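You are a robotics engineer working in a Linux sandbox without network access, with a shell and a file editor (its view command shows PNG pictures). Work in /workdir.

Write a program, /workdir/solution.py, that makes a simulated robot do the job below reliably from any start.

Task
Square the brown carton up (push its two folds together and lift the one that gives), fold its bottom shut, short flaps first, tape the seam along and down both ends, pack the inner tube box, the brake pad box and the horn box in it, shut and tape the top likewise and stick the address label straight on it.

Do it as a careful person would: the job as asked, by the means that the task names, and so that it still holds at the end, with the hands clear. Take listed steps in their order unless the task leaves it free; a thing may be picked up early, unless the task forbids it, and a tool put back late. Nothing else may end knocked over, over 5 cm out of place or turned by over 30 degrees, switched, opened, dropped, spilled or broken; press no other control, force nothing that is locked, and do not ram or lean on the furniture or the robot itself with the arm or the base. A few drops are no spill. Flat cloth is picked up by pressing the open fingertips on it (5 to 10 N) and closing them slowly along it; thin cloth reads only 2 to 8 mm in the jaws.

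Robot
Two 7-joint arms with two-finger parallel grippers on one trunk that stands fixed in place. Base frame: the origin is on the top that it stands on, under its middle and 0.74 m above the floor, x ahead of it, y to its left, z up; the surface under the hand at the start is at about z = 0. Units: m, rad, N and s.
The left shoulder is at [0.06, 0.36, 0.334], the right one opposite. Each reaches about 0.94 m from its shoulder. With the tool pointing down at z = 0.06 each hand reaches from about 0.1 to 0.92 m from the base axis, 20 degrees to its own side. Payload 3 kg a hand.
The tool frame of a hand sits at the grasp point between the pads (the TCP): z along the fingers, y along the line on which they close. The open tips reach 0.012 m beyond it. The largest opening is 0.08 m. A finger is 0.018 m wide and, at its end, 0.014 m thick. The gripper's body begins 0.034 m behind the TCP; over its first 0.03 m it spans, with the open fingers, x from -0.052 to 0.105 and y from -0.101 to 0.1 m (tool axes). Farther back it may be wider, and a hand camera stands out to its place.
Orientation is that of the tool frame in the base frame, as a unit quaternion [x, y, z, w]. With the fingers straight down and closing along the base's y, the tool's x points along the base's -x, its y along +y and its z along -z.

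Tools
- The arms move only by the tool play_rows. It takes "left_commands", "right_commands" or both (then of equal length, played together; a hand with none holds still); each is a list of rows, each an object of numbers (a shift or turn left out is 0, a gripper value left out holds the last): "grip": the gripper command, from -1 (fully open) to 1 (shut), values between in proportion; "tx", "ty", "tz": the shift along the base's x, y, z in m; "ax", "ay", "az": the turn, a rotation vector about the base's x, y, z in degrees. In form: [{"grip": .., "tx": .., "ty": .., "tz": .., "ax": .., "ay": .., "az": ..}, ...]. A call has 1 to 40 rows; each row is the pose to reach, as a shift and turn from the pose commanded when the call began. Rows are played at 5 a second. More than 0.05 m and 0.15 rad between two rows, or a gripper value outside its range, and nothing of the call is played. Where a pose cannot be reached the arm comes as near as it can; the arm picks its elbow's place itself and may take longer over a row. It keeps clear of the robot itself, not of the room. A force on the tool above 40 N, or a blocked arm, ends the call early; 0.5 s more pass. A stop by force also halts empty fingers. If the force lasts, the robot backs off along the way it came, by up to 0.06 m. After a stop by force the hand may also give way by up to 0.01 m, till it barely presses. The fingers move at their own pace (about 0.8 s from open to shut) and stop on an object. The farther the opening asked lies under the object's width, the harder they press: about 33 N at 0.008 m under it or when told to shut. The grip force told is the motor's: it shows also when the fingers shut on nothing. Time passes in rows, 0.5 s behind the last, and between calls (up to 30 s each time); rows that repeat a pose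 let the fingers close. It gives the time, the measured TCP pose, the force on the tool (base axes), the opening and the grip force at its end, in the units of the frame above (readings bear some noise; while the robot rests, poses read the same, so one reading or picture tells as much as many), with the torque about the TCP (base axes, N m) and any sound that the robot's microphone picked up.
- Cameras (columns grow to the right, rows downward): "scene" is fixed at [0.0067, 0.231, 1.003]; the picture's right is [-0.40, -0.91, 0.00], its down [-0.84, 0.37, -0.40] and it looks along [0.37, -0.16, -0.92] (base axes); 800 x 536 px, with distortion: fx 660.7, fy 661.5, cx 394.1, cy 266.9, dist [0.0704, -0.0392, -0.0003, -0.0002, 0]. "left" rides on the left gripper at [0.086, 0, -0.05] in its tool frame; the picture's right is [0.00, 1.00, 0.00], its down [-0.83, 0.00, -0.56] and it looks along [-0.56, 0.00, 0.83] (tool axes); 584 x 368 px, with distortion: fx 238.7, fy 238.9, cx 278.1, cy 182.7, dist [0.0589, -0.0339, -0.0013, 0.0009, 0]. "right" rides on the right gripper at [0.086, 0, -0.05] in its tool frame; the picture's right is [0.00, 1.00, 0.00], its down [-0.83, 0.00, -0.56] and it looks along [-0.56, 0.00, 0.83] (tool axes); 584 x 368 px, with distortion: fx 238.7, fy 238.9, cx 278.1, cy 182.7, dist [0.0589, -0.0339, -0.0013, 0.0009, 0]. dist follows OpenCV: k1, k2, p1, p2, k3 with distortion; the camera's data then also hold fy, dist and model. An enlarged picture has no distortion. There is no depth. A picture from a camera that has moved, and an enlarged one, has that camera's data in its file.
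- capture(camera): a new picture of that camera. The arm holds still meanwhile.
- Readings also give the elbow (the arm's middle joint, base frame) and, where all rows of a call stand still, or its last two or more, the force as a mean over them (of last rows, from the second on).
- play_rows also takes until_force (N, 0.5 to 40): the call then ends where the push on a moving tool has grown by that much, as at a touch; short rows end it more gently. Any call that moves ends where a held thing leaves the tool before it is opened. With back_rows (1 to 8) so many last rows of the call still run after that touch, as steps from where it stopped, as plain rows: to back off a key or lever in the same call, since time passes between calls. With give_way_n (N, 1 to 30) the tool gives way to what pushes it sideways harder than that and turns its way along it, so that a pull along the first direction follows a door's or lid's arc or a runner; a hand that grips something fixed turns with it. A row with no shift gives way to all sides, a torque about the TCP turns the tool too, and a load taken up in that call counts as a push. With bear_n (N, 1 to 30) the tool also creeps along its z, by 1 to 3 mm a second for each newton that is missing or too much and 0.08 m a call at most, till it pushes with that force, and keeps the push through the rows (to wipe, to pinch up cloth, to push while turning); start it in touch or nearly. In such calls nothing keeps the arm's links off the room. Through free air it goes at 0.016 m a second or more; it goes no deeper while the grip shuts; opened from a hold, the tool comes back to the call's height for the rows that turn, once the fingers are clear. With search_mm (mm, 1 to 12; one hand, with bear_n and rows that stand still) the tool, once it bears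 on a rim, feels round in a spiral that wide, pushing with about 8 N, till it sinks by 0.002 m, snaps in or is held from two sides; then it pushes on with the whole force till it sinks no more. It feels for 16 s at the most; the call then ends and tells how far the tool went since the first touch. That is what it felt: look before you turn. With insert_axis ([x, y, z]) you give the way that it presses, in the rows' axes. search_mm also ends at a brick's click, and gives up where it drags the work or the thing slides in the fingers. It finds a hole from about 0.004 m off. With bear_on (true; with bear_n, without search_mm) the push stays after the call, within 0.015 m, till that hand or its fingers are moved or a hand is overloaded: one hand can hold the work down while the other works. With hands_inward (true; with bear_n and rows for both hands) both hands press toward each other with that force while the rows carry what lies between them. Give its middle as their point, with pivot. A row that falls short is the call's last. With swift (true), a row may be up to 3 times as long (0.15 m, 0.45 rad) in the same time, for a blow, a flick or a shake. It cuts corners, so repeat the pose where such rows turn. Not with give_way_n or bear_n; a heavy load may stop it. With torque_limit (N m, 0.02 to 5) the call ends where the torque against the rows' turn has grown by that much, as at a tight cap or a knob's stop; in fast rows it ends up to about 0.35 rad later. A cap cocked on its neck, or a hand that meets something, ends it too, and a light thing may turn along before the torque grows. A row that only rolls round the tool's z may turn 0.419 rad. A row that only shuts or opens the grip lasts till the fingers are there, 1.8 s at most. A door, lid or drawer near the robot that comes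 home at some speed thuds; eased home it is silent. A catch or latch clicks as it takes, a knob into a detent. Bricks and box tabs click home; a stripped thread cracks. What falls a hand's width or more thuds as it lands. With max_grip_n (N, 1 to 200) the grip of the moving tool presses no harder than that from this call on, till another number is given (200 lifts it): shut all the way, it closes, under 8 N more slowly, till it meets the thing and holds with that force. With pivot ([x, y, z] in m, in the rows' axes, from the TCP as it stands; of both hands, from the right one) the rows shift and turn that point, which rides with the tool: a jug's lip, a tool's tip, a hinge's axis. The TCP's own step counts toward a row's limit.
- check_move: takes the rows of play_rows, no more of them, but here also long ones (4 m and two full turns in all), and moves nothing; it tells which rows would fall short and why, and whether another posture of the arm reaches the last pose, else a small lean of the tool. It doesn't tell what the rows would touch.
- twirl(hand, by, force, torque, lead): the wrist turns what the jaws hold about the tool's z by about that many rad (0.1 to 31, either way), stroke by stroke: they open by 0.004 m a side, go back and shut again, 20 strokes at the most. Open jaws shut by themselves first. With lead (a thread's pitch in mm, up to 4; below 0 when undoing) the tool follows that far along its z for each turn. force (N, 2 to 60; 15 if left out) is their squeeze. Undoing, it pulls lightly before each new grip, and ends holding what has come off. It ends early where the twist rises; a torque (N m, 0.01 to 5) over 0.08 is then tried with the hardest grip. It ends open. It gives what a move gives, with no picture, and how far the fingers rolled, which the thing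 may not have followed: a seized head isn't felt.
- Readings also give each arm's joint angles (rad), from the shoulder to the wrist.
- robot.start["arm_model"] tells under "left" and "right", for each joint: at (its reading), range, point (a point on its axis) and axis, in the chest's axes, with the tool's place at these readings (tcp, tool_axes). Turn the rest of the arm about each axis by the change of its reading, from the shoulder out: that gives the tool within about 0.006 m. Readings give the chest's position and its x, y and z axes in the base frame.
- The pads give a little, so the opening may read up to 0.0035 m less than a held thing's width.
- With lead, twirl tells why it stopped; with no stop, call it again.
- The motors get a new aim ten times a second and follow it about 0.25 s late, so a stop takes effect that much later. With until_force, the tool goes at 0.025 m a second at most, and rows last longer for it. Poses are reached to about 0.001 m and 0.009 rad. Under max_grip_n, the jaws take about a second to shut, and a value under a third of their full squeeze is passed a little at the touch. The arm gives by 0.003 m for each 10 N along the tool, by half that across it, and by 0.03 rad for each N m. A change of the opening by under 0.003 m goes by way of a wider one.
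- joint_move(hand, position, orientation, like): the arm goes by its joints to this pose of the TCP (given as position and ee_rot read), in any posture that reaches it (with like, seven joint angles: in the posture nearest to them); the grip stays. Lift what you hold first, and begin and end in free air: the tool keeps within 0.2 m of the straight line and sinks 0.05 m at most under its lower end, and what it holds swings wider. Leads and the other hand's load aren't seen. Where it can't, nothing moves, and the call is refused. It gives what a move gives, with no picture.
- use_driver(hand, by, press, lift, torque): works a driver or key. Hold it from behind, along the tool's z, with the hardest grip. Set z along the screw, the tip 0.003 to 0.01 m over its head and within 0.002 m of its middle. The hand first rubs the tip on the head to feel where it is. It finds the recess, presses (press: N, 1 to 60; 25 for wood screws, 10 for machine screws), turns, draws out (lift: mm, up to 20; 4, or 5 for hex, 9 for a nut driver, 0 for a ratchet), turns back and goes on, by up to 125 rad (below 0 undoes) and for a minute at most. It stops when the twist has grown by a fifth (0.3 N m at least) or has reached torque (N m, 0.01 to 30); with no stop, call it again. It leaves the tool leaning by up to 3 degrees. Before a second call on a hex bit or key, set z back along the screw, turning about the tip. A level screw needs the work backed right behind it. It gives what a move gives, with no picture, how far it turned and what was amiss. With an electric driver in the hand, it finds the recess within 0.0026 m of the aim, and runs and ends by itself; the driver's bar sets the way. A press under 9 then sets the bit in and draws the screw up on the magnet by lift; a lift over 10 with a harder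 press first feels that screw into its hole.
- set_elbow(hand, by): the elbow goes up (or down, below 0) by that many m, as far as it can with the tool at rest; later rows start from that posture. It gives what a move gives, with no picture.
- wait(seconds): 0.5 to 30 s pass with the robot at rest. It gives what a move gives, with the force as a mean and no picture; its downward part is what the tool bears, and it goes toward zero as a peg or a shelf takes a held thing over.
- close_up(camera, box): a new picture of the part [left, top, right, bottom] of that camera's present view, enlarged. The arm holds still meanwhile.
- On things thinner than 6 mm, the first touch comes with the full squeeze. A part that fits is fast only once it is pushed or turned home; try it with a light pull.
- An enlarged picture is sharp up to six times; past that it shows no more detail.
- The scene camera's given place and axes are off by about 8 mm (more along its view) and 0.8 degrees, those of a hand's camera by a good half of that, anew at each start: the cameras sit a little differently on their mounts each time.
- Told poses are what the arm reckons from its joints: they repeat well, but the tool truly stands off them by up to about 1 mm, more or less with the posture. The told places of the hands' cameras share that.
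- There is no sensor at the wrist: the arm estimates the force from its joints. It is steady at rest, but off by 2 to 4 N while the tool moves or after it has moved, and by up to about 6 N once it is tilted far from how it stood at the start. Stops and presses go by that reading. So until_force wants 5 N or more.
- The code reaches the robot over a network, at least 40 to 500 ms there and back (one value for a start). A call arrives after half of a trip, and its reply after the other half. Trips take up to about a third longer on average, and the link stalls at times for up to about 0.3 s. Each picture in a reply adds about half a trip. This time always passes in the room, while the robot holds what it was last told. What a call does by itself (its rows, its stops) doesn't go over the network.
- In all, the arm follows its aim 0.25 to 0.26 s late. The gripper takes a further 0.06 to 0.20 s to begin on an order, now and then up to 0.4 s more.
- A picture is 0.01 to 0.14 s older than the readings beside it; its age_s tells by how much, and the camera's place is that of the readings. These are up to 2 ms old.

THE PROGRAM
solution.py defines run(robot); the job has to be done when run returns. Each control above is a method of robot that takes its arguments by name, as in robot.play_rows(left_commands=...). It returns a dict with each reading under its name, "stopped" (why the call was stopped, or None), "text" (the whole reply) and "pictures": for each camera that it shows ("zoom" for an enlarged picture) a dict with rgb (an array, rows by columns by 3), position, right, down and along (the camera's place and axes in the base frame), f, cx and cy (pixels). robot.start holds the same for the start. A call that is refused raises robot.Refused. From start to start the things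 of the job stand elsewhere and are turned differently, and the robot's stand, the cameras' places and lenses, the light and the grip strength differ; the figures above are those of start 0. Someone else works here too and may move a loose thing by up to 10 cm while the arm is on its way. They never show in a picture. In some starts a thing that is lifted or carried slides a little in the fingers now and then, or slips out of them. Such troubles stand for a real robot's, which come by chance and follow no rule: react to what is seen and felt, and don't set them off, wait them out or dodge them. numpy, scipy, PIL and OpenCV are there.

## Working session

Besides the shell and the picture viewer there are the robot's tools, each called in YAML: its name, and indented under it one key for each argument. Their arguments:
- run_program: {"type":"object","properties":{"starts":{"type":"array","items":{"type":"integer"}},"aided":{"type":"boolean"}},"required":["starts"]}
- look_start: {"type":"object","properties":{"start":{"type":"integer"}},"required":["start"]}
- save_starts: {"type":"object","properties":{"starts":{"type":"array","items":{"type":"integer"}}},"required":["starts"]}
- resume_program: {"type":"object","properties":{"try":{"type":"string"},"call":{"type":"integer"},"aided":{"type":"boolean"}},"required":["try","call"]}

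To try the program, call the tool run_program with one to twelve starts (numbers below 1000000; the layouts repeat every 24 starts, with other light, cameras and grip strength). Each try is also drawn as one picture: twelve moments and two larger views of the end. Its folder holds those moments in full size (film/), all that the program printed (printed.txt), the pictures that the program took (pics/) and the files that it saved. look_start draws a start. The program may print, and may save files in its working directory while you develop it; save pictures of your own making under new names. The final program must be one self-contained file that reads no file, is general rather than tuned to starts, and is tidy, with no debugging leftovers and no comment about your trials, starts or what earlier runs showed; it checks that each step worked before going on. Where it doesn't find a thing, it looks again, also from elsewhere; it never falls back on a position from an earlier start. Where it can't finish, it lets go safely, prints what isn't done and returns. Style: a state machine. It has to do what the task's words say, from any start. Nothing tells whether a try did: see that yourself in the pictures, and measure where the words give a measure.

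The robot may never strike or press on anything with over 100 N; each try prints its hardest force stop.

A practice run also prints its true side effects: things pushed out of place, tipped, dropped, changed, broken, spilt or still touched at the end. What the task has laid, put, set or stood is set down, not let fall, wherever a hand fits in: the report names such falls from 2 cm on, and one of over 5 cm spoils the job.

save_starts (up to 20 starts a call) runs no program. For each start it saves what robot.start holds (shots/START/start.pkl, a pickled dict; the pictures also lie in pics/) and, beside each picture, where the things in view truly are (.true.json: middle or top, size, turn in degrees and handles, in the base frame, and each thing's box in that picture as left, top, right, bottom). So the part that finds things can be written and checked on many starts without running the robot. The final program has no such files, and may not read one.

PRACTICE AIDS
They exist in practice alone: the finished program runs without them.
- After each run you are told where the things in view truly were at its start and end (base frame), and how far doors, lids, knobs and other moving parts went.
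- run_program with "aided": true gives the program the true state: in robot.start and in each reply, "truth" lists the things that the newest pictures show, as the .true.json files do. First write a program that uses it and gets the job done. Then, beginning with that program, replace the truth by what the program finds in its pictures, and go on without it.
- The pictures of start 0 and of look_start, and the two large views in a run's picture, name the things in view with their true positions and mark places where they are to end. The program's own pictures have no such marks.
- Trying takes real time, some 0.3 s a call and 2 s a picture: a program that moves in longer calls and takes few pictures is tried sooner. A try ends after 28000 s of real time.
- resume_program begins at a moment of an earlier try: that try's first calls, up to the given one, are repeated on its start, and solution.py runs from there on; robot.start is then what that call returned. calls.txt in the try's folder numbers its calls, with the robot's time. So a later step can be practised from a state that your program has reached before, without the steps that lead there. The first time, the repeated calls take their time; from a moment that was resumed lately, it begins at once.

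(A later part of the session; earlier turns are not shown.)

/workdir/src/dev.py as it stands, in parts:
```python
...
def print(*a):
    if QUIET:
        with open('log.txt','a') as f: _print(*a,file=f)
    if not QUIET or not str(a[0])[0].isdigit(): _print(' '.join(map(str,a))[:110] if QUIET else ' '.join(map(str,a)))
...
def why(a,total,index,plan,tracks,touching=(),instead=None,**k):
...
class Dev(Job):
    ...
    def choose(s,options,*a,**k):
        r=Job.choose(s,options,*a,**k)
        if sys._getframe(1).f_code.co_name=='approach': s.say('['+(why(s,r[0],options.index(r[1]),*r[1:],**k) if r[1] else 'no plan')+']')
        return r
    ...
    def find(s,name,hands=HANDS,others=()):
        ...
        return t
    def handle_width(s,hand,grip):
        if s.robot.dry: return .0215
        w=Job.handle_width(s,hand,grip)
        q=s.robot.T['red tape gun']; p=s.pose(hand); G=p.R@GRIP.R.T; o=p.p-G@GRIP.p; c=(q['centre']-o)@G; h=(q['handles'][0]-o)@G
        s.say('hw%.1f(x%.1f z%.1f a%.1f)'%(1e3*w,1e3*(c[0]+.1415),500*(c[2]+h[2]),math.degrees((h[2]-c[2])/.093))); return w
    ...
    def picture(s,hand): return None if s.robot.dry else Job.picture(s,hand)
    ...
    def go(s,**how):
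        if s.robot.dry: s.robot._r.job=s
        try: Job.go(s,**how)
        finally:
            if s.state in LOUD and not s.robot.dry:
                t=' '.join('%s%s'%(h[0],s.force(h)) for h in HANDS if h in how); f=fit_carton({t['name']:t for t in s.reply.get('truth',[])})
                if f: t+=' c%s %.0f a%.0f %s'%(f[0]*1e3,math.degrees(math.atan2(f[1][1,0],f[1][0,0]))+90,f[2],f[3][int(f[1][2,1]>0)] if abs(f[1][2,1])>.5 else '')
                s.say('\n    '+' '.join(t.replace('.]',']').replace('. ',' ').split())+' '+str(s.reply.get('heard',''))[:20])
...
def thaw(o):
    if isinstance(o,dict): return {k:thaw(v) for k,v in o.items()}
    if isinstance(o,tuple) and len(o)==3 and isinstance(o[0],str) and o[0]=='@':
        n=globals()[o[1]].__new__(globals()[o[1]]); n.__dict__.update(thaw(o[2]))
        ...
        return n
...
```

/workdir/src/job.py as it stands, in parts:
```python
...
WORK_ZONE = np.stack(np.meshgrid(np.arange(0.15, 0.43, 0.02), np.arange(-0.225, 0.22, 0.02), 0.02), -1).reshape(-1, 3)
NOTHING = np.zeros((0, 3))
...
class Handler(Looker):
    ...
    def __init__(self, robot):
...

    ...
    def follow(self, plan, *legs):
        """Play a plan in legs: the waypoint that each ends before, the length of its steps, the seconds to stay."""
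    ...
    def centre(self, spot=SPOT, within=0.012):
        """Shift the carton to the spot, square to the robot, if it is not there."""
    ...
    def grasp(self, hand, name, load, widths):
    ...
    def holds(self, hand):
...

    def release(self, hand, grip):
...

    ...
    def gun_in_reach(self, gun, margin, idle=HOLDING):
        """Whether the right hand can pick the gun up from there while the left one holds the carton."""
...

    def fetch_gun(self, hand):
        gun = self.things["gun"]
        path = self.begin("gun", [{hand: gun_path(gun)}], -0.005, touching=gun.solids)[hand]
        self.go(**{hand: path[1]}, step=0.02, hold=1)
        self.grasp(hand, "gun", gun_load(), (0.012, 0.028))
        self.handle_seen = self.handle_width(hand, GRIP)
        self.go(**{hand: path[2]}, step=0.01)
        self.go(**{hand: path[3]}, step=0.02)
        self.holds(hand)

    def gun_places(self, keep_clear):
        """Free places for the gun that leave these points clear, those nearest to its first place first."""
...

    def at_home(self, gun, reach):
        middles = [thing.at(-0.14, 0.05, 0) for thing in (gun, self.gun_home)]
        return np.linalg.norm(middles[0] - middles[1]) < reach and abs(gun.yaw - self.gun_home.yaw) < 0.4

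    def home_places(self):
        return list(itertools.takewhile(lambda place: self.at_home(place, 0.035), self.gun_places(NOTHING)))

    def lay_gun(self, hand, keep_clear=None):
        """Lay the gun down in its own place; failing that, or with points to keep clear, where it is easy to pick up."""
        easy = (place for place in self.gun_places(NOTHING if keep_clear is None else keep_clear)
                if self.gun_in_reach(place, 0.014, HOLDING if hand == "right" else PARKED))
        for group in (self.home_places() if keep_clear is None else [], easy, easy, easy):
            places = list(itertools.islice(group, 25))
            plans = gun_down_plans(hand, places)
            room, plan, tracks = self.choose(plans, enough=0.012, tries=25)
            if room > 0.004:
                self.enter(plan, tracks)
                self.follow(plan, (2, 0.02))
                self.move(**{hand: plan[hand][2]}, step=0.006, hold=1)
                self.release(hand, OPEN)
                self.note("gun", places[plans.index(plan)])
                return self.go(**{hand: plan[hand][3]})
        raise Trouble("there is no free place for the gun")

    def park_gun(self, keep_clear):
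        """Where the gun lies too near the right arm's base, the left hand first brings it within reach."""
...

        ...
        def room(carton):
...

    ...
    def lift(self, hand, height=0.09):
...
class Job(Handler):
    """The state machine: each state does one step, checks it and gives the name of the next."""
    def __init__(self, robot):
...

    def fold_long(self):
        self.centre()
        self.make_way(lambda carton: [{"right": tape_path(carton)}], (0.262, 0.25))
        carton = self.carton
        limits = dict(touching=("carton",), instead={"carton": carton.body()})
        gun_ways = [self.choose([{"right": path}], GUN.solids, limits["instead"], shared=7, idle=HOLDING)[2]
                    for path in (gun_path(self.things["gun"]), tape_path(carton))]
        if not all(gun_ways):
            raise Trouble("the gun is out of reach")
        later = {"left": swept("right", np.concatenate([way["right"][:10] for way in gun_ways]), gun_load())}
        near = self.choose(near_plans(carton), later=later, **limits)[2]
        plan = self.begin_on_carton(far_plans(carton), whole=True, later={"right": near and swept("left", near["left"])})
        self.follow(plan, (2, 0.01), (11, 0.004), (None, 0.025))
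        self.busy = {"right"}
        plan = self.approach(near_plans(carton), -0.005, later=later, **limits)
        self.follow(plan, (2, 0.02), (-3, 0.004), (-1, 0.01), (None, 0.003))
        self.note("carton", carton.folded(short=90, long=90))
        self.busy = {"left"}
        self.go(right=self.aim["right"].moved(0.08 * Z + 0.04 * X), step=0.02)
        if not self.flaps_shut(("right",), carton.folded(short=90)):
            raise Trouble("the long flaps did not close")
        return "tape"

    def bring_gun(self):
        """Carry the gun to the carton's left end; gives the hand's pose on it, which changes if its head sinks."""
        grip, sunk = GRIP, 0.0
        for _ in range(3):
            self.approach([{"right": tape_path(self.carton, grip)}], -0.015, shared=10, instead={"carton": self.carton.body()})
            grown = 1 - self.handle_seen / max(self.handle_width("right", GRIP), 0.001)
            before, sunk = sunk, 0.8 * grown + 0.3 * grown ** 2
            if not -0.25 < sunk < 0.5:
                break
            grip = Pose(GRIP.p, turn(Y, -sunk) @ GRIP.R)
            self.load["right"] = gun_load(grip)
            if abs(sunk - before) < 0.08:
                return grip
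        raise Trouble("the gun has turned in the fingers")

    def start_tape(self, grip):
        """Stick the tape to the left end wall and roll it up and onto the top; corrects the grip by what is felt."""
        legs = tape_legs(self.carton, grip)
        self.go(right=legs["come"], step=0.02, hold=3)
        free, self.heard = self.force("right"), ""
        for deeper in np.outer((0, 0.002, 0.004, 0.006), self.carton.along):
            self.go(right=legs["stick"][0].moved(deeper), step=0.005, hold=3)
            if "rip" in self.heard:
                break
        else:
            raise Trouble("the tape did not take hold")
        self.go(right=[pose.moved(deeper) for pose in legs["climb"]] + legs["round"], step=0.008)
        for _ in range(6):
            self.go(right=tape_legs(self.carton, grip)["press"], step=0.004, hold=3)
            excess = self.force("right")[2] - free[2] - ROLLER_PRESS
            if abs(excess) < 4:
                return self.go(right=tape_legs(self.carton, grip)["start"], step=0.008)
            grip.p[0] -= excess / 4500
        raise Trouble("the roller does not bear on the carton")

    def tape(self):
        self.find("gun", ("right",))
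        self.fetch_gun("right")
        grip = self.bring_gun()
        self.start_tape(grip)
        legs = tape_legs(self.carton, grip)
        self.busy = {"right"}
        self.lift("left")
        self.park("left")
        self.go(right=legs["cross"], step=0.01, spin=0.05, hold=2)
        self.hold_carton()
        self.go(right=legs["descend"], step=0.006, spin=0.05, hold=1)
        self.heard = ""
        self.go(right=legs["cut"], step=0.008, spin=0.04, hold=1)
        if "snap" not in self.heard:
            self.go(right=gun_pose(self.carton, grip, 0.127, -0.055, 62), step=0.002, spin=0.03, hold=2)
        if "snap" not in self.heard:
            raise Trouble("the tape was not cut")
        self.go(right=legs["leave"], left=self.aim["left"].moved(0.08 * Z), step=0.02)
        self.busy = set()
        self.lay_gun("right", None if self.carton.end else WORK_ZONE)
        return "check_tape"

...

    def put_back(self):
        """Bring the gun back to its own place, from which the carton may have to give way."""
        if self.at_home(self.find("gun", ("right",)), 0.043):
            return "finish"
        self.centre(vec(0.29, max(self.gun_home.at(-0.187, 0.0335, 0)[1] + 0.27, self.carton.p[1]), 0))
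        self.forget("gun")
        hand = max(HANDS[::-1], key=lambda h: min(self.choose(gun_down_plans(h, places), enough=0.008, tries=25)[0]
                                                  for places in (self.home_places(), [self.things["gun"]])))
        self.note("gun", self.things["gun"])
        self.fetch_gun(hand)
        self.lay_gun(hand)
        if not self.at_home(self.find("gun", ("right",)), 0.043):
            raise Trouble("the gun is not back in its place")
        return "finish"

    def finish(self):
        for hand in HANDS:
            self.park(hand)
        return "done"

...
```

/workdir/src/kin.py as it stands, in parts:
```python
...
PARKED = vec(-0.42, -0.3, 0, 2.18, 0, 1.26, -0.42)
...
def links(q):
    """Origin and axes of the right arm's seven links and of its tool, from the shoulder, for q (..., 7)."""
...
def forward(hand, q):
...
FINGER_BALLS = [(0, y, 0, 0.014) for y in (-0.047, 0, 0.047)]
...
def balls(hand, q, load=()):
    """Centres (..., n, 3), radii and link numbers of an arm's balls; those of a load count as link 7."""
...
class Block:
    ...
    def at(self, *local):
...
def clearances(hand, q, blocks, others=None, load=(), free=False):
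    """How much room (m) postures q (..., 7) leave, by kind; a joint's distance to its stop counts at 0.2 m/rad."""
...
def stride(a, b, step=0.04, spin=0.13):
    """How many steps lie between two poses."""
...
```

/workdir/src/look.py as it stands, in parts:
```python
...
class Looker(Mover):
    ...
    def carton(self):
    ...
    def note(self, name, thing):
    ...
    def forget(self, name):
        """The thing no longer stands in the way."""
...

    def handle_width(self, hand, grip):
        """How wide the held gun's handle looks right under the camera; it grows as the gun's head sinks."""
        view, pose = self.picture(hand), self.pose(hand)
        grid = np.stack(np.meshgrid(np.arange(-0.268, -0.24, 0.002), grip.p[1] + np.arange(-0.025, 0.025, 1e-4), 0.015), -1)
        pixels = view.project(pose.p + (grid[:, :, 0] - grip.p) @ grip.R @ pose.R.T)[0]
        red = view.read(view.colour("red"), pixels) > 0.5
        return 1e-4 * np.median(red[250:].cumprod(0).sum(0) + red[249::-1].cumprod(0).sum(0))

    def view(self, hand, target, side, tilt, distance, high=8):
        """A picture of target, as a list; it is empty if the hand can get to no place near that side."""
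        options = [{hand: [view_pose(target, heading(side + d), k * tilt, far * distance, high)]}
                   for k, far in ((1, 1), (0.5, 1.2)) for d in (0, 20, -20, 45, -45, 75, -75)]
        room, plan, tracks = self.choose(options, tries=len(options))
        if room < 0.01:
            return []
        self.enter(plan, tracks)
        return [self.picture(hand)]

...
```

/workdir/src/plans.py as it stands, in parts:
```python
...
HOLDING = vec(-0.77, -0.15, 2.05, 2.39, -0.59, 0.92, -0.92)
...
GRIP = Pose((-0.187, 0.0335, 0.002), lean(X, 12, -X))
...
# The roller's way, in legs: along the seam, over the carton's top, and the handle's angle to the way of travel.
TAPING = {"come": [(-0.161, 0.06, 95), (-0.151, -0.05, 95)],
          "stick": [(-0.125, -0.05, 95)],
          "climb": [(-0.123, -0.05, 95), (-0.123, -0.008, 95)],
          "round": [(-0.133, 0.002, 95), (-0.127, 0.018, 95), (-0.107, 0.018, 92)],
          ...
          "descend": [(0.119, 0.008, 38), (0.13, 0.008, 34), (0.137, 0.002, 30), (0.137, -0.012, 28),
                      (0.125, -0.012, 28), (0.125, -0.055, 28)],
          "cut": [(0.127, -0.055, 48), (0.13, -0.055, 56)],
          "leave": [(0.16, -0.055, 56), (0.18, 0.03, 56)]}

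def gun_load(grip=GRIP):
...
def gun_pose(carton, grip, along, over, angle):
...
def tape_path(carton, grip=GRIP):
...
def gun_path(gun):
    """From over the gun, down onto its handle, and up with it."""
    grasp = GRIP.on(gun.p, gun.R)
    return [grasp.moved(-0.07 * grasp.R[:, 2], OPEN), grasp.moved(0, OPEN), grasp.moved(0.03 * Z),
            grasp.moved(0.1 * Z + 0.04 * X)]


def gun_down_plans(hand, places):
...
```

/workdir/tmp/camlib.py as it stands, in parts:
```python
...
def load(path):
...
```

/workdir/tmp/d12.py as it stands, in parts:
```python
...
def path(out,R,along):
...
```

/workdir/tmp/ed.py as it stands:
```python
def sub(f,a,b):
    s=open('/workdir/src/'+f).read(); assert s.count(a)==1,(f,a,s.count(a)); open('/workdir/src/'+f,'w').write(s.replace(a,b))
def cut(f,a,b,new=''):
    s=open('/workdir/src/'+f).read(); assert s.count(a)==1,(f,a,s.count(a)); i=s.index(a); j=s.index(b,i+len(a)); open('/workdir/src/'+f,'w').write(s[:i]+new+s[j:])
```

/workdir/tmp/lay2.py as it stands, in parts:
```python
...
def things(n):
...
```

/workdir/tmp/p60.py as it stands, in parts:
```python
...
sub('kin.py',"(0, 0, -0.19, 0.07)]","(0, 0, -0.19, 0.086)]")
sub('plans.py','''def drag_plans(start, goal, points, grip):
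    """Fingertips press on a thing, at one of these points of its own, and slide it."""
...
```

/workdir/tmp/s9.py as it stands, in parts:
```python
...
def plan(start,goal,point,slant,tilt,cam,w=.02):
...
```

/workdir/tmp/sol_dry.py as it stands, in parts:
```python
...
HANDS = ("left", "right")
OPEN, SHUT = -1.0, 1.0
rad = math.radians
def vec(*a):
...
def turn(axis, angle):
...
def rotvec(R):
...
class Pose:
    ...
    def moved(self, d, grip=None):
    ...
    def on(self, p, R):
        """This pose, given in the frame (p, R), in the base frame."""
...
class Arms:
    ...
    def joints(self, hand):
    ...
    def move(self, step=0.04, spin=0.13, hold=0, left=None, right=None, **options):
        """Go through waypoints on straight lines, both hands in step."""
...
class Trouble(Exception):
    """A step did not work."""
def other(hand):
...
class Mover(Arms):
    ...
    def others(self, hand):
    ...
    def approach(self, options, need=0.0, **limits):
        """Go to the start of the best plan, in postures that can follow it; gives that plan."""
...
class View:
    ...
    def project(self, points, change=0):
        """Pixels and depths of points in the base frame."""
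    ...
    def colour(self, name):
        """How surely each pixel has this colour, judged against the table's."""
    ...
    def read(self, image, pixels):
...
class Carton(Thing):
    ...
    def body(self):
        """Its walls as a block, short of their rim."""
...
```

```bash
cd /workdir/tmp; cat > p61.py <<'E'
from ed import *
cut('look.py','    def handle_width(self, hand, grip):','    def view(self','''    def handle_width(self, hand):
        """How wide the held gun's handle looks right under the camera; it grows as the gun's head sinks."""
        view, pose = self.picture(hand), self.pose(hand)
        grid = np.stack(np.meshgrid(np.arange(-0.268, -0.24, 0.002), GRIP.p[1] + np.arange(-0.05, 0.05, 1e-4), 0.015), -1)
        pixels = view.project(pose.p + (grid[:, :, 0] - GRIP.p) @ GRIP.R @ pose.R.T)[0]
        red = view.read(view.colour("red"), pixels) > 0.5
        return 1e-4 * np.median(red[500:].cumprod(0).sum(0) + red[499::-1].cumprod(0).sum(0))

''')
sub('plans.py','''            grasp.moved(0.1 * Z + 0.04 * X)]
''','''            grasp.moved(0.1 * Z + 0.04 * X), grasp.moved(0.16 * Z + 0.05 * X)]
''')
sub('job.py','''        self.handle_seen = self.handle_width(hand, GRIP)
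        self.go(**{hand: path[2]}, step=0.01)
        self.go(**{hand: path[3]}, step=0.02)
        self.holds(hand)
''','''        self.handle_seen = self.handle_width(hand)
        self.go(**{hand: path[2]}, step=0.01)
        self.go(**{hand: path[3:]}, step=0.02)
        return self.gun_grip(hand)

    def gun_grip(self, hand):
        """The hand's pose on the held gun, whose head may sink between the pads; the load follows it."""
        self.holds(hand)
        grown = 1 - self.handle_seen / max(self.handle_width(hand), 0.001)
        if grown < -0.3:
            raise Trouble("the gun has turned in the fingers")
        sunk = np.interp(grown, (-0.3, 0, 0.38, 0.56, 0.78), (-16, 0, 20.5, 26.3, 33))
        grip = Pose(GRIP.p, turn(Y, -rad(sunk)) @ GRIP.R)
        self.load[hand] = gun_load(grip)
        return grip
''')
sub('job.py','''                self.follow(plan, (2, 0.02))
                self.move(**{hand: plan[hand][2]}, step=0.006, hold=1)
                self.release(hand, OPEN)
                self.note("gun", places[plans.index(plan)])
                return self.go(**{hand: plan[hand][3]})
''','''                self.follow(plan, (3, 0.015))
                self.move(**{hand: plan[hand][3]}, step=0.006, hold=1)
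                self.release(hand, OPEN)
                self.note("gun", places[plans.index(plan)])
                return self.go(**{hand: plan[hand][4]})
''')
cut('job.py','    def bring_gun(self):','    def start_tape','''    def bring_gun(self, grip):
        """Carry the gun to the carton's left end; gives the hand's pose on it as it is there."""
        for _ in range(3):
            self.approach([{"right": tape_path(self.carton, grip)}], -0.015, shared=10, instead={"carton": self.carton.body()})
            before, grip = grip, self.gun_grip("right")
            if stride(before, grip) < 0.6:
                return grip
        raise Trouble("the gun keeps turning in the fingers")

''')
sub('job.py','''        self.fetch_gun("right")
        grip = self.bring_gun()
''','''        grip = self.bring_gun(self.fetch_gun("right"))
''')
sub('job.py','''        self.heard = ""
        self.go(right=legs["cut"], step=0.008, spin=0.04, hold=1)
        if "snap" not in self.heard:
            self.go(right=gun_pose(self.carton, grip, 0.127, -0.055, 62), step=0.002, spin=0.03, hold=2)
        if "snap" not in self.heard:
            raise Trouble("the tape was not cut")
        self.go(right=legs["leave"], left=self.aim["left"].moved(0.08 * Z), step=0.02)
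''','''        self.heard = ""
        self.go(right=legs["cut"], step=0.008, spin=0.04, hold=1)
        if "snap" not in self.heard:
            self.go(right=gun_pose(self.carton, grip, 0.127, -0.044, 62), step=0.002, spin=0.03, hold=2)
        self.go(right=legs["leave"], step=0.015)
        if "snap" not in self.heard:
            raise Trouble("the tape was not cut")
        self.lift("left")
''')
sub('plans.py','''[(-0.161, 0.06, 95), (-0.151, -0.05, 95)],
          "stick": [(-0.125, -0.05, 95)],
          "climb": [(-0.123, -0.05, 95),''','''[(-0.161, 0.06, 95), (-0.151, -0.047, 95)],
          "stick": [(-0.125, -0.047, 95)],
          "climb": [(-0.123, -0.047, 95),''')
sub('plans.py','''(0.125, -0.055, 28)],
          "cut": [(0.127, -0.055, 48), (0.13, -0.055, 56)],
          "leave": [(0.16, -0.055, 56),''','''(0.125, -0.044, 28)],
          "cut": [(0.127, -0.044, 48), (0.13, -0.044, 56)],
          "leave": [(0.16, -0.044, 56),''')
sub('dev.py','''    def handle_width(s,hand,grip):
        if s.robot.dry: return .0215
        w=Job.handle_width(s,hand,grip)''','''    def handle_width(s,hand):
        if s.robot.dry: return .0215
        w=Job.handle_width(s,hand)''')
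E
python3 p61.py
cat > q11.py <<'E'
from vf import *
np.set_printoptions(precision=1)
S_=pickle.load(open('/workdir/runs/060_start5/states.pkl','rb'))
L=[e for e in pickle.load(open('/workdir/runs/060_start5/log.pkl','rb')) if e[0]!='refused']
class R_: start=L[848][2]
a=Dev.__new__(Dev); Job.__init__(a,R_); a.__dict__.update(thaw(S_[849][1])); a.busy=set()
print(a.gun_home.p*1e3,np.degrees(a.gun_home.yaw),GRIP.on(a.gun_home.p,a.gun_home.R).p*1e3,a.things['gun'].p*1e3,len(a.home_places()))
a.forget('gun')
for h in HANDS:
    for pl in (a.home_places(),[a.things['gun']]):
        ops=gun_down_plans(h,pl); r=Job.choose(a,ops,enough=.008,tries=25); print(h,len(pl),why(a,r[0],ops.index(r[1]),*r[1:]) if r[1] else None)
E
python3 q11.py; grep -n "make_room" ../runs/060_start5/log.txt | cut -c1-300
```

```text
[ 378.7 -288.7   29. ] -7.509300612969163 [ 197.7 -231.1   31. ] [ 462.7 -517.6   29. ] 25
left 25 #0 8 |l other arm 23@0/9
left 1 None
right 25 #23 3 |r joints 3@5/9
right 1 #0 8 |r joints 22@5/9
2:29 make_room: inner err(-0.0,-1.5,-0) m0.90 [#6 15] l-inne w51.2 put[29. 45.]
3:49 make_room: brake err(-0.2,1.7,0) m0.63 [#91 15] r-brak w69.6 put[ 49. -42.]
4:74 make_room: gun err(-1.5,-0.4,1) m0.89 [#0 15 |l other arm 18@0/7 at gun roll 5] l-gun w22.0 hw20.4(x1.5 z-0.1 a0.0) put[ 29. -28.]
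5:98 make_room: gun err(-1.1,-0.9,-0) m0.90 [#0 15 |r joints 19@3/7 at gun roll 5] r-gun w22.0 hw20.9(x1.5 z0.2 a-0.1) put[ 28. -46.]
6:123 make_room: [#0 25] (330,15,0 a2 m0.96) err(0.3,0.0,0.3,0.2 a-0)
```

```bash
cd /workdir/tmp; cat > p62.py <<'E'
from ed import *
sub('job.py','''    def at_home(self, gun, reach):
        middles = [thing.at(-0.14, 0.05, 0) for thing in (gun, self.gun_home)]
        return np.linalg.norm(middles[0] - middles[1]) < reach and abs(gun.yaw - self.gun_home.yaw) < 0.4

    def home_places(self):
        return list(itertools.takewhile(lambda place: self.at_home(place, 0.035), self.gun_places(NOTHING)))
''','''    def astray(self, gun):
        """How far the gun is from its own place; a turn counts too."""
        middles = [thing.at(-0.14, 0.05, 0) for thing in (gun, self.gun_home)]
        return max(np.linalg.norm(middles[0] - middles[1]), 0.1 * np.linalg.norm(rotvec(gun.R @ self.gun_home.R.T)))

    def home_places(self):
        return list(itertools.takewhile(lambda place: self.astray(place) < 0.035, self.gun_places(NOTHING)))
''')
sub('job.py','''        easy = (place for place in self.gun_places(NOTHING if keep_clear is None else keep_clear)
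                if self.gun_in_reach(place, 0.014, HOLDING if hand == "right" else PARKED))
''','''        idle = PARKED if keep_clear is None or hand == "left" else HOLDING
        easy = (place for place in self.gun_places(NOTHING if keep_clear is None else keep_clear)
                if self.gun_in_reach(place, 0.014, idle))
''')
cut('job.py','    def put_back(self):','    def finish','''    def put_back(self):
        """Bring the gun back to its own place, from which the carton may have to give way; it may take both hands."""
        gun = self.find("gun", ("right",))
        if self.astray(gun) < 0.043:
            return "finish"
        self.centre(vec(0.29, max(self.gun_home.at(-0.187, 0.0335, 0)[1] + 0.27, self.carton.p[1]), 0))
        self.forget("gun")
        hand = max(HANDS[::-1], key=lambda h: min(self.choose(gun_down_plans(h, places), enough=0.008, tries=25)[0]
                                                  for places in (self.home_places(), [gun])))
        self.note("gun", gun)
        self.fetch_gun(hand)
        self.lay_gun(hand)
        if self.astray(self.things["gun"]) > self.astray(gun) - 0.005:
            raise Trouble("the gun does not get back to its place")
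        return "put_back"

''')
sub('job.py','''        if not all(gun_ways):
            raise Trouble("the gun is out of reach")
''','''        if not all(gun_ways):
            raise Trouble("the gun is out of reach")
''')
sub('job.py','''    def fold_long(self):
        self.centre()
''','''    def fold_long(self):
        if not self.gun_in_reach(self.things["gun"], 0.004):
            self.park_gun(WORK_ZONE)
            return "fold_long"
        self.centre()
''')
E
python3 p62.py; cd ..; grep -n "make_room\|pack" runs/060_start4/log.txt | cut -c1-200; cat tmp/lr.py | head -20; python3 tmp/lr.py 060_start4 0 436 446 left "brake pad box" | cut -c1-200
```

```text
2:31 make_room: horn  err(1.5,-2.0,0) m0.64 [#37 15] r-horn w58.8 put[62. 15.]
3:52 make_room: inner err(-0.2,2.2,1) m0.73 [#2 15] l-inne w50.7 put[47. 40.]
4:74 make_room: [#0 25] (328,-136,-1 a2 m0.85) err(1.8,-1.8,0.1,0.1 a-0)
16:387 pack: inner err(-0.0,0.5,0) m0.73 [#0 15] l-inne w50.7 [#0 25] put[29.  5.] (278,-1,-1 a88 m0.83) err(1.6,-1.6,0.7,-0.1 a0) fl[-70 -60 -69 -62]/[-68 -61 -69 -60]
17:425 pack: brake err(-1.0,1.1,-0) m0.87 [#0 15]
18:pack: stopped in row 9 (left hand): the force on the tool passed its limit at 40 N (the readings are from after the stop); the commanded pose is now the measured one
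20:457 pack: brake err(-0.6,1.7,-0) m0.87 brake err(-0.9,1.2,-0) m0.75 [#6 15] l-brak w45.6 put[32. 38.]
21:483 pack: brake err(0.9,-1.2,-0) m0.83 [#2 15] l-brak w45.4 [#0 25] put[28. -1.] (278,2,-2 a88 m0.82) err(1.5,-1.6,0.7,-0.0 a0) fl[-70 -60 -69 -62]/[-68 -61 -69 -60]
22:520 pack: horn  err(-0.3,0.7,0) m0.67 [#2 15] l-horn w54.6 [#0 25] put[27. -5.] (279,2,-2 a88 m0.82) err(1.5,-1.6,0.7,-0.1 a0) fl[-70 -61 -69 -62]/[-68 -61 -69 -60]
# usage: lr.py RUN base a b hand [rows]  -> calls a..b (numbers as in calls.txt), carton truth
import pickle,sys,numpy as np
sys.path.insert(0,'/workdir'); import solution as S
np.set_printoptions(precision=0,suppress=True,linewidth=200)
L=[e for e in pickle.load(open('/workdir/runs/%s/log.pkl'%sys.argv[1],'rb')) if e[0]!='refused']; base=int(sys.argv[2]); hs=sys.argv[5].split(',')
T={}
for i,(n,k,r) in enumerate(L):
    for t in r.get('truth',[]): T[t['name']]=t
    if not int(sys.argv[3])<=i+base<=int(sys.argv[4]) or n in ('capture','close_up'): continue
    s='%d %s'%(i+base,n[:5])
    for h in hs:
        R=S.Rot.from_quat(r[h+'_ee_rot']).as_matrix()
        s+=' %s%s z%s F%s w%.1f'%(h[0],np.array(r[h+'_position'])*1e3,R[:,2]*100,np.array(r[h+'_wrist_force']),r[h+'_width']*1e3)
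    f=S.fit_carton({t['name']:t for t in r.get('truth',[])})
    if f: s+=' C%s %.1f %s'%(f[0]*1e3,np.degrees(np.arctan2(f[1][1,0],f[1][0,0]))+90,f[3][int(f[1][2,1]>0)])
    for nm in sys.argv[6:]:
        s+=' '.join(' %s%s y%s t%s'%(nm,np.array(t['centre'])*1e3,t.get('yaw'),t.get('tilt')) for t in r.get('truth',[]) if nm in t['name'])
    print(' '.join((s+' '+str(r.get('heard',''))+' '+str(r['stopped'] or '')[:80]).replace('.]',']').replace('. ',' ').split()))
436 play_ l[360 362 126] z[-17 20 -97] F[ 0 -1 0] w79.8 C[277 1 52] -1.3 [-68 -61 -69 -60] brake pad box[330 363 15] y130.0 t0
437 wait l[360 362 126] z[-17 20 -97] F[ 0 -1 1] w79.8 C[277 1 52] -1.3 [-68 -61 -69 -60] brake pad box[330 363 15] y130.0 t0
439 play_ l[330 361 40] z[-17 19 -97] F[-1 -1 2] w79.8 C[277 1 52] -1.3 [-68 -61 -69 -60] brake pad box[267 366 15] y133.0 t0 stopped in row 9 (left hand): the force on the tool passed its limit at 40
440 play_ l[330 361 40] z[-17 19 -97] F[-1 -1 2] w79.8 C[277 1 52] -1.3 [-68 -61 -69 -60] brake pad box[267 366 15] y133.0 t0
441 play_ l[330 361 40] z[-17 19 -97] F[-0 -1 1] w79.8 C[277 1 52] -1.3 [-68 -61 -69 -60] brake pad box[267 366 15] y133.0 t0
442 play_ l[330 362 220] z[-17 20 -97] F[ 1 -2 -1] w79.8 C[277 1 52] -1.3 [-68 -61 -69 -60] brake pad box[267 366 15] y133.0 t0
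443 joint l[330 362 220] z[-17 20 -97] F[ 1 -2 -1] w79.8 C[277 1 52] -1.3 [ nan -61 -69 -60] brake pad box[267 366 15] y133.0 t0
444 joint l[330 361 220] z[-17 20 -97] F[ 1 -1 -1] w79.8 C[277 1 52] -1.3 [ nan -61 -69 -60] brake pad box[267 366 15] y133.0 t0
445 joint l[330 361 220] z[-17 20 -97] F[ 1 -1 -0] w79.8 C[277 1 52] -1.3 [ nan -61 -69 -60] brake pad box[267 366 15] y133.0 t0
446 joint l[502 128 348] z[ 33 53 -78] F[-0 -2 0] w79.8 C[277 1 52] -1.3 [-68 -61 -69 -60] brake pad box[267 366 15] y133.0 t0
```

```bash
cd /workdir; python3 tmp/lr.py 060_start2 0 629 643 right | cut -c1-170; python3 tmp/lr.py 060_start2 0 656 672 right | cut -c1-170 | grep play;  python3 tmp/lr.py 060_start2 0 600 612 right gun| cut -c1-230
```

```text
630 joint r[464 50 184] z[-16 -7 -98] F[-1 0 2] w20.0 C[277 -8 52] -0.8 [89 48 89 48]
631 play_ r[464 50 184] z[-16 -7 -98] F[-1 -0 2] w0.0 C[277 -8 52] -0.8 [89 48 89 48]
632 wait r[464 50 184] z[-16 -7 -98] F[-1 -0 2] w0.0 C[277 -8 52] -0.8 [89 48 89 48]
634 play_ r[464 50 184] z[-16 -7 -98] F[-1 -0 2] w0.0 C[277 -8 52] -0.8 [89 48 89 48]
635 play_ r[390 52 178] z[-25 -11 -96] F[-2 0 0] w0.0 C[277 -8 52] -0.8 [89 48 89 48]
636 play_ r[317 56 119] z[-70 -31 -64] F[-2 -3 27] w0.0 C[276 -8 52] -0.5 [90 48 90 90]
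637 play_ r[317 56 119] z[-70 -31 -64] F[-2 -3 27] w0.0 C[276 -8 52] -0.5 [90 48 90 90]
638 joint r[317 56 119] z[-70 -31 -64] F[-1 -3 27] w0.0 C[276 -8 52] -0.5 [90 48 90 90]
639 joint r[317 56 119] z[-70 -32 -64] F[-1 -3 27] w0.0 C[276 -8 52] -0.5 [90 48 90 90]
640 joint r[317 56 119] z[-70 -32 -64] F[-2 -3 27] w0.0 C[276 -8 52] -0.5 [90 48 90 90]
641 joint r[318 57 119] z[-71 -31 -64] F[ 3 3 10] w0.0 C[278 -11 52] -1.1 [90 48 90 90] stopped (right hand): the force on the tool passed its limit at 40 N (the readin
642 play_ r[317 57 120] z[-71 -31 -64] F[1 2 5] w0.0 C[278 -11 52] -1.1 [90 48 90 90]
643 play_ r[318 57 120] z[-71 -31 -63] F[ 1 -0 4] w19.8 C[277 -3 52] 0.2 [90 48 90 89]
659 play_ r[462 59 184] z[-16 -7 -98] F[ 0 -1 2] w0.0 C[275 -3 52] 0.7 [89 47 89 48]
662 play_ r[462 59 184] z[-16 -7 -98] F[ 0 -1 2] w0.0 C[275 -3 52] 0.7 [89 47 89 48]
663 play_ r[387 60 178] z[-25 -12 -96] F[-0 0 2] w0.0 C[275 -3 52] 0.6 [89 47 89 48]
664 play_ r[314 62 119] z[-69 -33 -64] F[ 2 -4 27] w0.0 C[275 -3 52] 0.9 [90 47 90 90]
665 play_ r[314 62 119] z[-69 -33 -64] F[ 2 -4 28] w0.0 C[275 -3 52] 0.9 [90 47 90 90]
671 play_ r[314 63 119] z[-69 -33 -64] F[ 0 -4 27] w0.0 C[275 -3 52] 0.8 [90 47 90 90]
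672 play_ r[314 63 119] z[-69 -33 -64] F[ 1 -3 27] w0.0 C[275 -3 52] 0.8 [90 47 90 90]
600 play_ r[ 328 -350 31] z[-21 -1 -98] F[ 1 -1 -0] w79.6 C[277 -8 52] -0.9 [90 90 90 90] gun[ 375 -332 29] y2.0 t0
601 play_ r[ 328 -350 31] z[-20 -1 -98] F[ 1 -2 0] w22.0 C[277 -8 52] -0.9 [90 90 90 90] gun[ 375 -331 29] y2.0 t0
602 wait r[ 328 -350 31] z[-20 -1 -98] F[ 1 -1 1] w22.0 C[277 -8 52] -0.9 [90 90 90 90] gun[ 375 -331 29] y2.0 t0
604 play_ r[ 327 -350 61] z[-22 -1 -98] F[ 1 1 -3] w22.0 C[277 -8 52] -0.9 [90 90 90 90] gun[ 373 -331 58] y3.0 t2
605 play_ r[ 368 -350 132] z[-20 -1 -98] F[-0 -2 1] w0.0 C[277 -8 52] -0.9 [90 90 90 90] gun[ 384 -362 29] y3.0 t0
606 play_ r[ 367 -350 131] z[-20 -1 -98] F[-0 -2 1] w0.0 C[277 -8 52] -0.9 [90 88 90 89] gun[ 384 -362 29] y3.0 t0 stopped in row 1 (right hand): the held thing left the tool; the commanded pose
607 play_ r[ 367 -350 131] z[-20 -1 -98] F[-0 -2 0] w20.0 C[277 -8 52] -0.9 [90 88 90 89] gun[ 384 -362 29] y3.0 t0
608 play_ r[ 368 -350 286] z[-20 -1 -98] F[-0 -1 0] w20.0 C[277 -8 52] -0.8 [89 48 89 48] gun[ 384 -362 29] y3.0 t0
609 joint r[ 368 -350 286] z[-20 -1 -98] F[-1 -2 1] w20.0 C[277 -8 52] -0.8 [89 48 89 48] gun[ 384 -362 29] y3.0 t0
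610 wait r[ 368 -350 286] z[-20 -1 -98] F[-0 -2 1] w20.0 C[277 -8 52] -0.8 [89 48 89 48] gun[ 384 -362 29] y3.0 t0
612 joint r[ 368 -350 286] z[-20 -1 -98] F[ 0 -1 1] w20.0 C[277 -8 52] -0.9 [89 48 nan 48] gun[ 384 -362 29] y3.0 t0
```

```bash
cd /workdir/tmp; cat > q12.py <<'E'
from vf import *
np.set_printoptions(precision=0)
run,call,state=sys.argv[1],int(sys.argv[2]),int(sys.argv[3])
S_=pickle.load(open('/workdir/runs/%s/states.pkl'%run,'rb'))
L=[e for e in pickle.load(open('/workdir/runs/%s/log.pkl'%run,'rb')) if e[0]!='refused']
class R_: start=L[call-1][2]
a=Dev.__new__(Dev); Job.__init__(a,R_); a.__dict__.update(thaw(S_[state][1])); h=L[call][1]['hand']
q0=a.joints(h); q1=np.array(L[call][1]['like']); qs=np.array(L[call][2][h+'_joint angles'])
print(h,np.round(q0,2).tolist(),np.round(q1,2).tolist(),np.round(qs,2).tolist(),np.round((qs-q0)/(q1-q0),2).tolist(),L[call][2][h+'_wrist_force'],L[call][2]['clock']-L[call-1][2]['clock'])
print(L[call][2]['text'][:300])
for t in np.linspace(0,1,11):
    q=q0+(q1-q0)*t; load=a.load[h]+FINGER_BALLS; room=clearances(h,q,a.blocks,a.others(h),load,free=True)
    print('%.1f'%t,forward(h,q).p*1e3,{k:round(1e3*float(v)) for k,v in room.items() if v<.045})
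c,r,k=balls(h,qs,FINGER_BALLS); o=other(h); c2,r2,k2=balls(o,a.joints(o),FINGER_BALLS); D=np.linalg.norm(c[:,None]-c2,axis=-1)-r[:,None]-r2; i,j=np.unravel_index(D.argmin(),D.shape); print(D.min()*1e3,k[i],c[i]*1e3,k2[j],c2[j]*1e3)
E
python3 q12.py 060_start2 641 629
```

```text
left [-0.3, -0.92, 0.27, 2.33, 2.02, 1.88, -0.32] [-0.45, 0.56, 1.77, 2.68, -0.56, 0.58, -0.83] [0.64, -0.25, 0.37, 2.53, 1.87, 1.25, -0.14] [-5.87, 0.45, 0.07, 0.57, 0.06, 0.48, -0.37] [6.6, 1.4, 5.3] 2.7999999999999545
clock: 1326.1
left_position: [0.1831, -0.1454, 0.3901]
left_ee_rot: [-0.012, 0.734, -0.565, -0.375]
left_wrist_force: [6.6, 1.4, 5.3]
left_moment: [0.3, 0.0, -0.83]
left_width: 0.0799
left_grip_force: 0.0
left_joint angles: [0.644, -0.25, 0.37, 2.532, 1.871, 1.253, -0.138]
left_elbow: [0.0389, 0.337
0.0 [273.  83. 776.] {}
0.1 [351.  44. 642.] {}
0.2 [381.  29. 503.] {'other arm': 3}
0.3 [373.  32. 380.] {'other arm': -57}
0.4 [344.  46. 283.] {'other arm': -72}
0.5 [308.  60. 213.] {'carton': 15, 'other arm': -92}
0.6 [273.  65. 167.] {'carton': -29, 'other arm': -75}
0.7 [238.  52. 139.] {'carton': -55, 'other arm': -46}
0.8 [199.  22. 132.] {'carton': -60, 'other arm': 10}
0.9 [149. -19. 147.] {'carton': -6}
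1.0 [ 89. -60. 191.] {'pole': 43}
-11.898261331573242 5 [316.  62. 410.] 4 [383.  48. 379.]
```

```bash
cd /workdir/tmp; python3 - <<'E'
import pickle,numpy as np,glob
np.set_printoptions(precision=2,suppress=True,linewidth=200)
L0=pickle.load(open('/workdir/runs/060_start2/log.pkl','rb')); i=-1
for e in L0:
    if e[0]!='refused': i+=1
    if 637<=i<=641 and 'like' in e[1]: print(i,e[0],np.array(e[1]['like']),np.array(e[2].get('left_joint angles',0)),np.array(e[1]['position']))
for d in sorted(glob.glob('/workdir/runs/060*')):
    L=pickle.load(open(d+'/log.pkl','rb')); D=[]
    for e in L:
        if e[0]=='joint_move' and not e[2]['stopped']: D.append(np.abs(np.array(e[1]['like'])-e[2][e[1]['hand']+'_joint angles']).max())
    D=np.array(D); print(d[-8:],len(D),'refused',sum(e[0]=='refused' for e in L),np.sort(D)[-6:],(D>.1).sum())
E
```

```text
638 joint_move [-0.81 -0.18  1.3   1.75 -0.19  0.63 -0.27] [-0.82 -0.18  1.31  1.75 -0.19  0.63 -0.27] [0.63 0.01 0.6 ]
639 joint_move [-0.74  0.39  1.84  1.84 -0.39  0.33 -0.1 ] [-0.74  0.4   1.84  1.84 -0.4   0.33 -0.09] [ 0.45 -0.19  0.64]
640 joint_move [-1.18  1.36  2.58  2.42  0.26  0.32  0.24] [-0.29 -0.93  0.27  2.33  2.02  1.89 -0.32] [0.27 0.08 0.78]
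641 joint_move [-0.45  0.56  1.77  2.68 -0.56  0.58 -0.83] [ 0.64 -0.25  0.37  2.53  1.87  1.25 -0.14] [ 0.09 -0.06  0.19]
0_start0 299 refused 7 [0.14 0.14 0.22 0.24 0.27 0.54] 9
0_start1 341 refused 6 [0.16 0.28 0.32 0.49 0.86 2.81] 14
_start12 314 refused 9 [0.13 0.13 0.14 0.19 0.2  0.22] 10
0_start2 363 refused 0 [0.2  0.23 0.25 0.46 0.81 2.31] 16
_start21 321 refused 8 [0.23 0.39 0.46 0.53 1.1  1.71] 11
0_start4 321 refused 1 [0.18 0.2  0.27 0.3  0.44 1.62] 17
0_start5 387 refused 4 [0.13 0.14 0.14 0.16 0.82 0.84] 14
0_start6 180 refused 7 [0.13 0.14 0.14 0.15 0.23 0.47] 10
```

```bash
cd /workdir/tmp; cat > q13.py <<'E'
from vf import *
np.set_printoptions(precision=2,suppress=True,linewidth=200)
f=lambda a:' '.join('%5.2f'%x for x in a)
for d in sorted(glob.glob('/workdir/runs/060*')+glob.glob('/workdir/runs/058*')):
    L=[e for e in pickle.load(open(d+'/log.pkl','rb')) if e[0]!='refused']
    for i,e in enumerate(L):
        if e[0]=='joint_move' and not e[2]['stopped']:
            h=e[1]['hand']; q1=np.array(e[1]['like']); q=np.array(e[2][h+'_joint angles']); 
            if np.abs(q1-q).max()>float(sys.argv[1]):
                j=i-1
                while h+'_joint angles' not in L[j][2]: j-=1
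                q0=np.array(L[j][2][h+'_joint angles']); o=other(h); oth=balls(o,np.array(L[j][2][o+'_joint angles']),FINGER_BALLS)[:2]
                line=q0+(q1-q0)*np.linspace(0,1,25)[:,None]; r=clearances(h,line,{},oth,FINGER_BALLS); tcp=links(line)[-1][0]
                stray=np.linalg.norm(tcp-np.linspace(tcp[0],tcp[-1],25),axis=1).max(); sink=min(tcp[0,2],tcp[-1,2])-tcp[:,2].min()
                print(d[-9:],i,h[0],f(q0),'|',f(q1),'|',f(q),'| stray %.2f sink %.2f'%(stray,sink),' '.join('%s%.0f'%(k[:2],1e3*v.min()) for k,v in r.items() if v.min()<.04))
E
python3 q13.py 0.4
```

```text
58_start0 208 l -0.39 -0.30 -0.02  2.18 -0.01  1.26 -0.41 |  0.30 -0.88  0.50  2.17  0.20  0.79  0.55 |  0.67 -0.77  0.29  2.17 -0.23  0.79  0.85 | stray 0.13 sink 0.00 
8_start12 261 r  0.19  0.18  0.58  1.65  1.15  1.28  0.98 |  0.28  0.67  1.02  1.16  0.93  1.47  1.57 |  0.80  0.49  0.12  1.13  1.43  1.73  1.49 | stray 0.03 sink 0.00 
8_start21 90 l  0.56 -1.06  0.27  2.37  0.10  1.35 -0.56 |  0.88 -1.32  0.36  2.44  0.15  1.38 -0.62 |  1.34 -1.19  0.23  2.44 -0.22  1.39 -0.26 | stray 0.01 sink 0.00 
8_start21 91 l  1.34 -1.19  0.23  2.44 -0.22  1.39 -0.26 |  1.01 -1.45  0.79  2.45 -0.35  1.24 -0.60 |  1.81 -0.84  0.54  2.37 -0.96  1.76 -0.04 | stray 0.02 sink 0.00 po35
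8_start21 98 l  1.20 -0.61  1.58  2.93  1.05  0.87 -1.03 |  1.34 -1.31  0.82  2.31  0.97  0.63 -1.57 |  0.15  0.74  2.85  2.27 -1.42  1.07 -0.06 | stray 0.14 sink 0.00 jo21 se25
8_start21 106 r -0.46 -0.30  0.04  2.18  0.01  1.26 -0.43 |  0.36 -1.03  0.44  1.94  0.73  1.13 -1.37 |  1.41 -0.78  0.09  1.97 -0.30  0.96 -0.69 | stray 0.19 sink 0.00 se30
8_start21 107 r  1.41 -0.78  0.09  1.97 -0.30  0.96 -0.69 |  0.98 -1.44  0.46  1.46  0.88  0.72 -1.28 |  1.80 -0.80  0.89  1.45 -0.94  0.74 -0.34 | stray 0.13 sink 0.00 se33
8_start21 112 r -0.02 -1.48  1.87  2.23  1.86  0.59 -3.41 |  0.65 -1.47  0.90  2.06  0.63  1.33 -1.56 |  1.19 -0.82  0.92  2.10 -0.17  1.16 -0.95 | stray 0.11 sink 0.00 se25 po14 ot12
8_start21 113 r  1.19 -0.82  0.92  2.10 -0.17  1.16 -0.95 |  0.35 -1.57  0.58  1.50  0.61  0.70 -1.67 |  1.08 -0.70  1.22  1.45 -1.26  1.01 -0.77 | stray 0.13 sink 0.00 jo31 se25 po13
8_start21 196 l  1.15 -1.05  1.50  2.22  0.08  1.44 -1.46 |  1.26 -1.24  0.81  2.28 -0.31  1.53 -0.84 |  1.91 -0.75  0.59  2.22 -0.73  1.86 -0.36 | stray 0.03 sink 0.00 se27
8_start21 241 l -0.45 -0.30  0.02  2.18  0.01  1.26 -0.43 |  0.13 -0.94  0.01  1.31  0.79  1.84 -0.23 |  1.14 -0.86  0.18  1.37 -0.11  1.61  0.29 | stray 0.18 sink 0.00 
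8_start21 251 r  0.79 -0.74  0.05  1.77  0.09  1.50 -0.45 |  0.89 -1.14  0.27  1.68  0.14  1.16 -0.75 |  1.35 -1.01  0.31  1.67 -0.38  1.20 -0.42 | stray 0.03 sink 0.00 
8_start21 252 r  1.35 -1.01  0.31  1.67 -0.38  1.20 -0.42 |  1.18 -1.27  0.40  1.63 -0.09  1.01 -0.73 |  1.59 -1.06  0.55  1.58 -0.67  1.17 -0.41 | stray 0.01 sink 0.00 
8_start21 253 r  1.59 -1.06  0.55  1.58 -0.67  1.17 -0.41 |  1.00 -1.53  0.49  1.58  0.20  0.82 -1.04 |  1.95 -0.61  1.09  1.49 -1.51  1.46 -0.34 | stray 0.03 sink 0.00 
58_start3 185 l -0.43 -0.30  0.01  2.18  0.00  1.26 -0.42 |  0.33 -1.08  0.60  2.26  0.08  1.24  0.66 |  0.94 -0.82  0.33  2.24 -0.42  1.33  1.09 | stray 0.12 sink 0.00 ot31
58_start4 271 l -0.14 -0.73  0.07  1.99  0.10  1.01 -0.16 |  0.10 -1.16  0.16  1.80  0.23  0.77  0.08 |  1.32 -0.97  0.18  1.72 -1.21  1.23  0.84 | stray 0.05 sink 0.00 
58_start4 288 l -1.65  0.11  1.63  1.80 -0.61  1.45  0.31 | -0.57  0.87  2.17  1.65 -1.23  0.71  0.08 | -1.04  0.47  2.22  1.72 -0.44  0.39 -0.30 | stray 0.16 sink 0.00 wa27
58_start5 239 l -0.40 -0.30 -0.02  2.18 -0.01  1.26 -0.41 |  0.29 -0.89  0.50  2.17  0.20  0.79  0.55 |  0.67 -0.76  0.29  2.17 -0.23  0.79  0.85 | stray 0.13 sink 0.00 
58_start5 253 l -0.23  0.25  1.37  1.43  0.30  0.46  0.24 | -0.39  0.97  2.36  1.67 -0.69  0.51 -0.26 | -0.73  0.73  2.40  1.71  0.02  0.41 -0.69 | stray 0.11 sink 0.02 
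58_start5 697 r -1.30 -0.40  0.50  1.86  1.32  0.85 -0.60 | -0.68 -0.89  0.70  1.97  1.80  1.20 -0.19 | -0.20 -0.64  0.56  1.96  1.51  0.84 -0.23 | stray 0.09 sink 0.00 
58_start5 705 l  0.72 -0.83  0.36  2.33 -0.30  1.37 -0.33 |  0.44 -1.14  0.32  2.17 -0.00  1.28 -0.07 |  0.94 -1.02  0.20  2.15 -0.41  1.37  0.27 | stray 0.01 sink 0.00 
58_start5 879 l  0.80 -0.33  0.48  2.28 -0.58  1.23 -0.93 |  0.24 -0.90  0.10  1.98 -0.59  0.96 -0.91 |  0.69 -0.88 -0.04  1.95 -0.95  1.18 -0.70 | stray 0.09 sink 0.00 ot21
60_start0 609 l  1.06 -1.15  0.01  2.72  0.72  1.66 -0.75 |  1.32 -1.42 -0.33  2.79  1.01  1.88 -0.75 |  0.78 -1.27 -0.15  2.74  1.15  2.33 -0.98 | stray 0.01 sink 0.00 
60_start1 81 l -2.08 -1.30  1.63  2.08  1.21  2.07 -0.24 | -2.23 -1.44  0.41  1.57  0.55  1.93  0.98 | -1.37 -0.87  0.78  1.59 -0.25  1.80  1.67 | stray 0.13 sink 0.00 
60_start1 202 l -0.39 -0.30 -0.02  2.18 -0.01  1.26 -0.42 |  0.07 -0.99  0.51  1.78  0.02  1.33  0.49 |  0.57 -0.79  0.43  1.76 -0.43  1.41  0.80 | stray 0.13 sink 0.00 
60_start1 660 l -0.43 -0.30  0.01  2.18  0.00  1.26 -0.42 |  0.91 -1.05  0.25  2.61 -0.61  0.16  1.10 |  1.04 -0.71  0.50  2.15  2.20 -0.57 -1.61 | stray 0.19 sink 0.00 
60_start2 238 l  0.40 -0.67  0.81  2.67  0.40  0.92  0.86 |  0.34 -1.22  0.53  2.28  0.37  1.05  0.56 |  1.11 -0.93  0.24  2.27 -0.45  1.09  1.17 | stray 0.05 sink 0.00 
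60_start2 275 r  1.04 -0.31 -0.94  2.23  0.09  1.42  0.75 |  0.15  0.57  1.09  1.18  0.62  1.42  0.41 |  0.41  0.44  0.63  1.15  0.88  1.53  0.33 | stray 0.13 sink 0.00 
60_start2 640 l -0.74  0.40  1.84  1.84 -0.40  0.33 -0.09 | -1.18  1.36  2.58  2.42  0.26  0.32  0.24 | -0.29 -0.93  0.27  2.33  2.02  1.89 -0.32 | stray 0.05 sink 0.00 ot37
0_start21 108 r  0.38 -0.37  1.81  1.77  1.21  0.83 -0.47 |  0.52 -1.36  0.75  1.26  0.77  1.03 -0.21 |  0.98 -0.47  1.58  1.25 -0.94  1.09  0.53 | stray 0.16 sink 0.00 
0_start21 109 r  0.98 -0.47  1.58  1.25 -0.94  1.09  0.53 |  0.18 -1.19  0.26  1.61  1.08  0.71 -0.40 |  0.83 -1.01  0.34  1.70 -0.02  0.42  0.21 | stray 0.23 sink 0.01 po-36
0_start21 272 l  0.40 -0.34  0.60  1.80  0.02  0.69 -0.08 |  0.15  0.24  0.75  1.48 -0.31  0.25 -0.78 | -0.19  0.44  1.24  1.43 -0.84  0.37 -0.48 | stray 0.02 sink 0.00 
0_start21 587 l -0.43 -0.30  0.01  2.18  0.00  1.26 -0.42 |  1.14 -1.02 -0.43  2.46  0.29  0.86  0.38 |  0.68 -0.89 -0.17  2.43  0.72  1.03  0.06 | stray 0.08 sink 0.00 
60_start4 193 l -0.40 -0.30 -0.02  2.18 -0.01  1.26 -0.42 |  0.29 -0.88  0.50  2.17  0.20  0.79  0.55 |  0.68 -0.76  0.29  2.17 -0.24  0.79  0.85 | stray 0.13 sink 0.00 
60_start4 392 l -1.03 -0.04  0.99  2.20  0.13  0.89 -2.54 | -1.32  1.25  2.19  1.80 -0.39  1.47 -2.50 | -0.84 -0.23  0.57  1.73  0.98  1.86 -3.47 | stray 0.18 sink 0.02 wa33
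60_start5 246 l -0.40 -0.30 -0.02  2.18 -0.01  1.26 -0.41 |  0.30 -1.02  0.51  2.26  0.15  0.87  0.69 |  1.14 -0.80  0.09  2.22 -0.69  1.03  1.29 | stray 0.12 sink 0.00 
60_start5 259 l  0.71 -0.51  0.43  2.19  0.42  1.07  0.70 | -0.53 -1.04  0.67  2.25  1.04  0.65 -0.07 |  0.03 -0.79  0.38  2.33  0.23  0.36  0.46 | stray 0.05 sink 0.00 ot30
60_start6 227 l  0.04 -0.70 -0.42  2.12 -0.56  1.54 -0.32 |  0.64 -1.12  0.33  2.49  0.10  1.00  0.49 |  1.11 -1.03  0.09  2.48 -0.37  1.05  0.86 | stray 0.12 sink 0.00 
```

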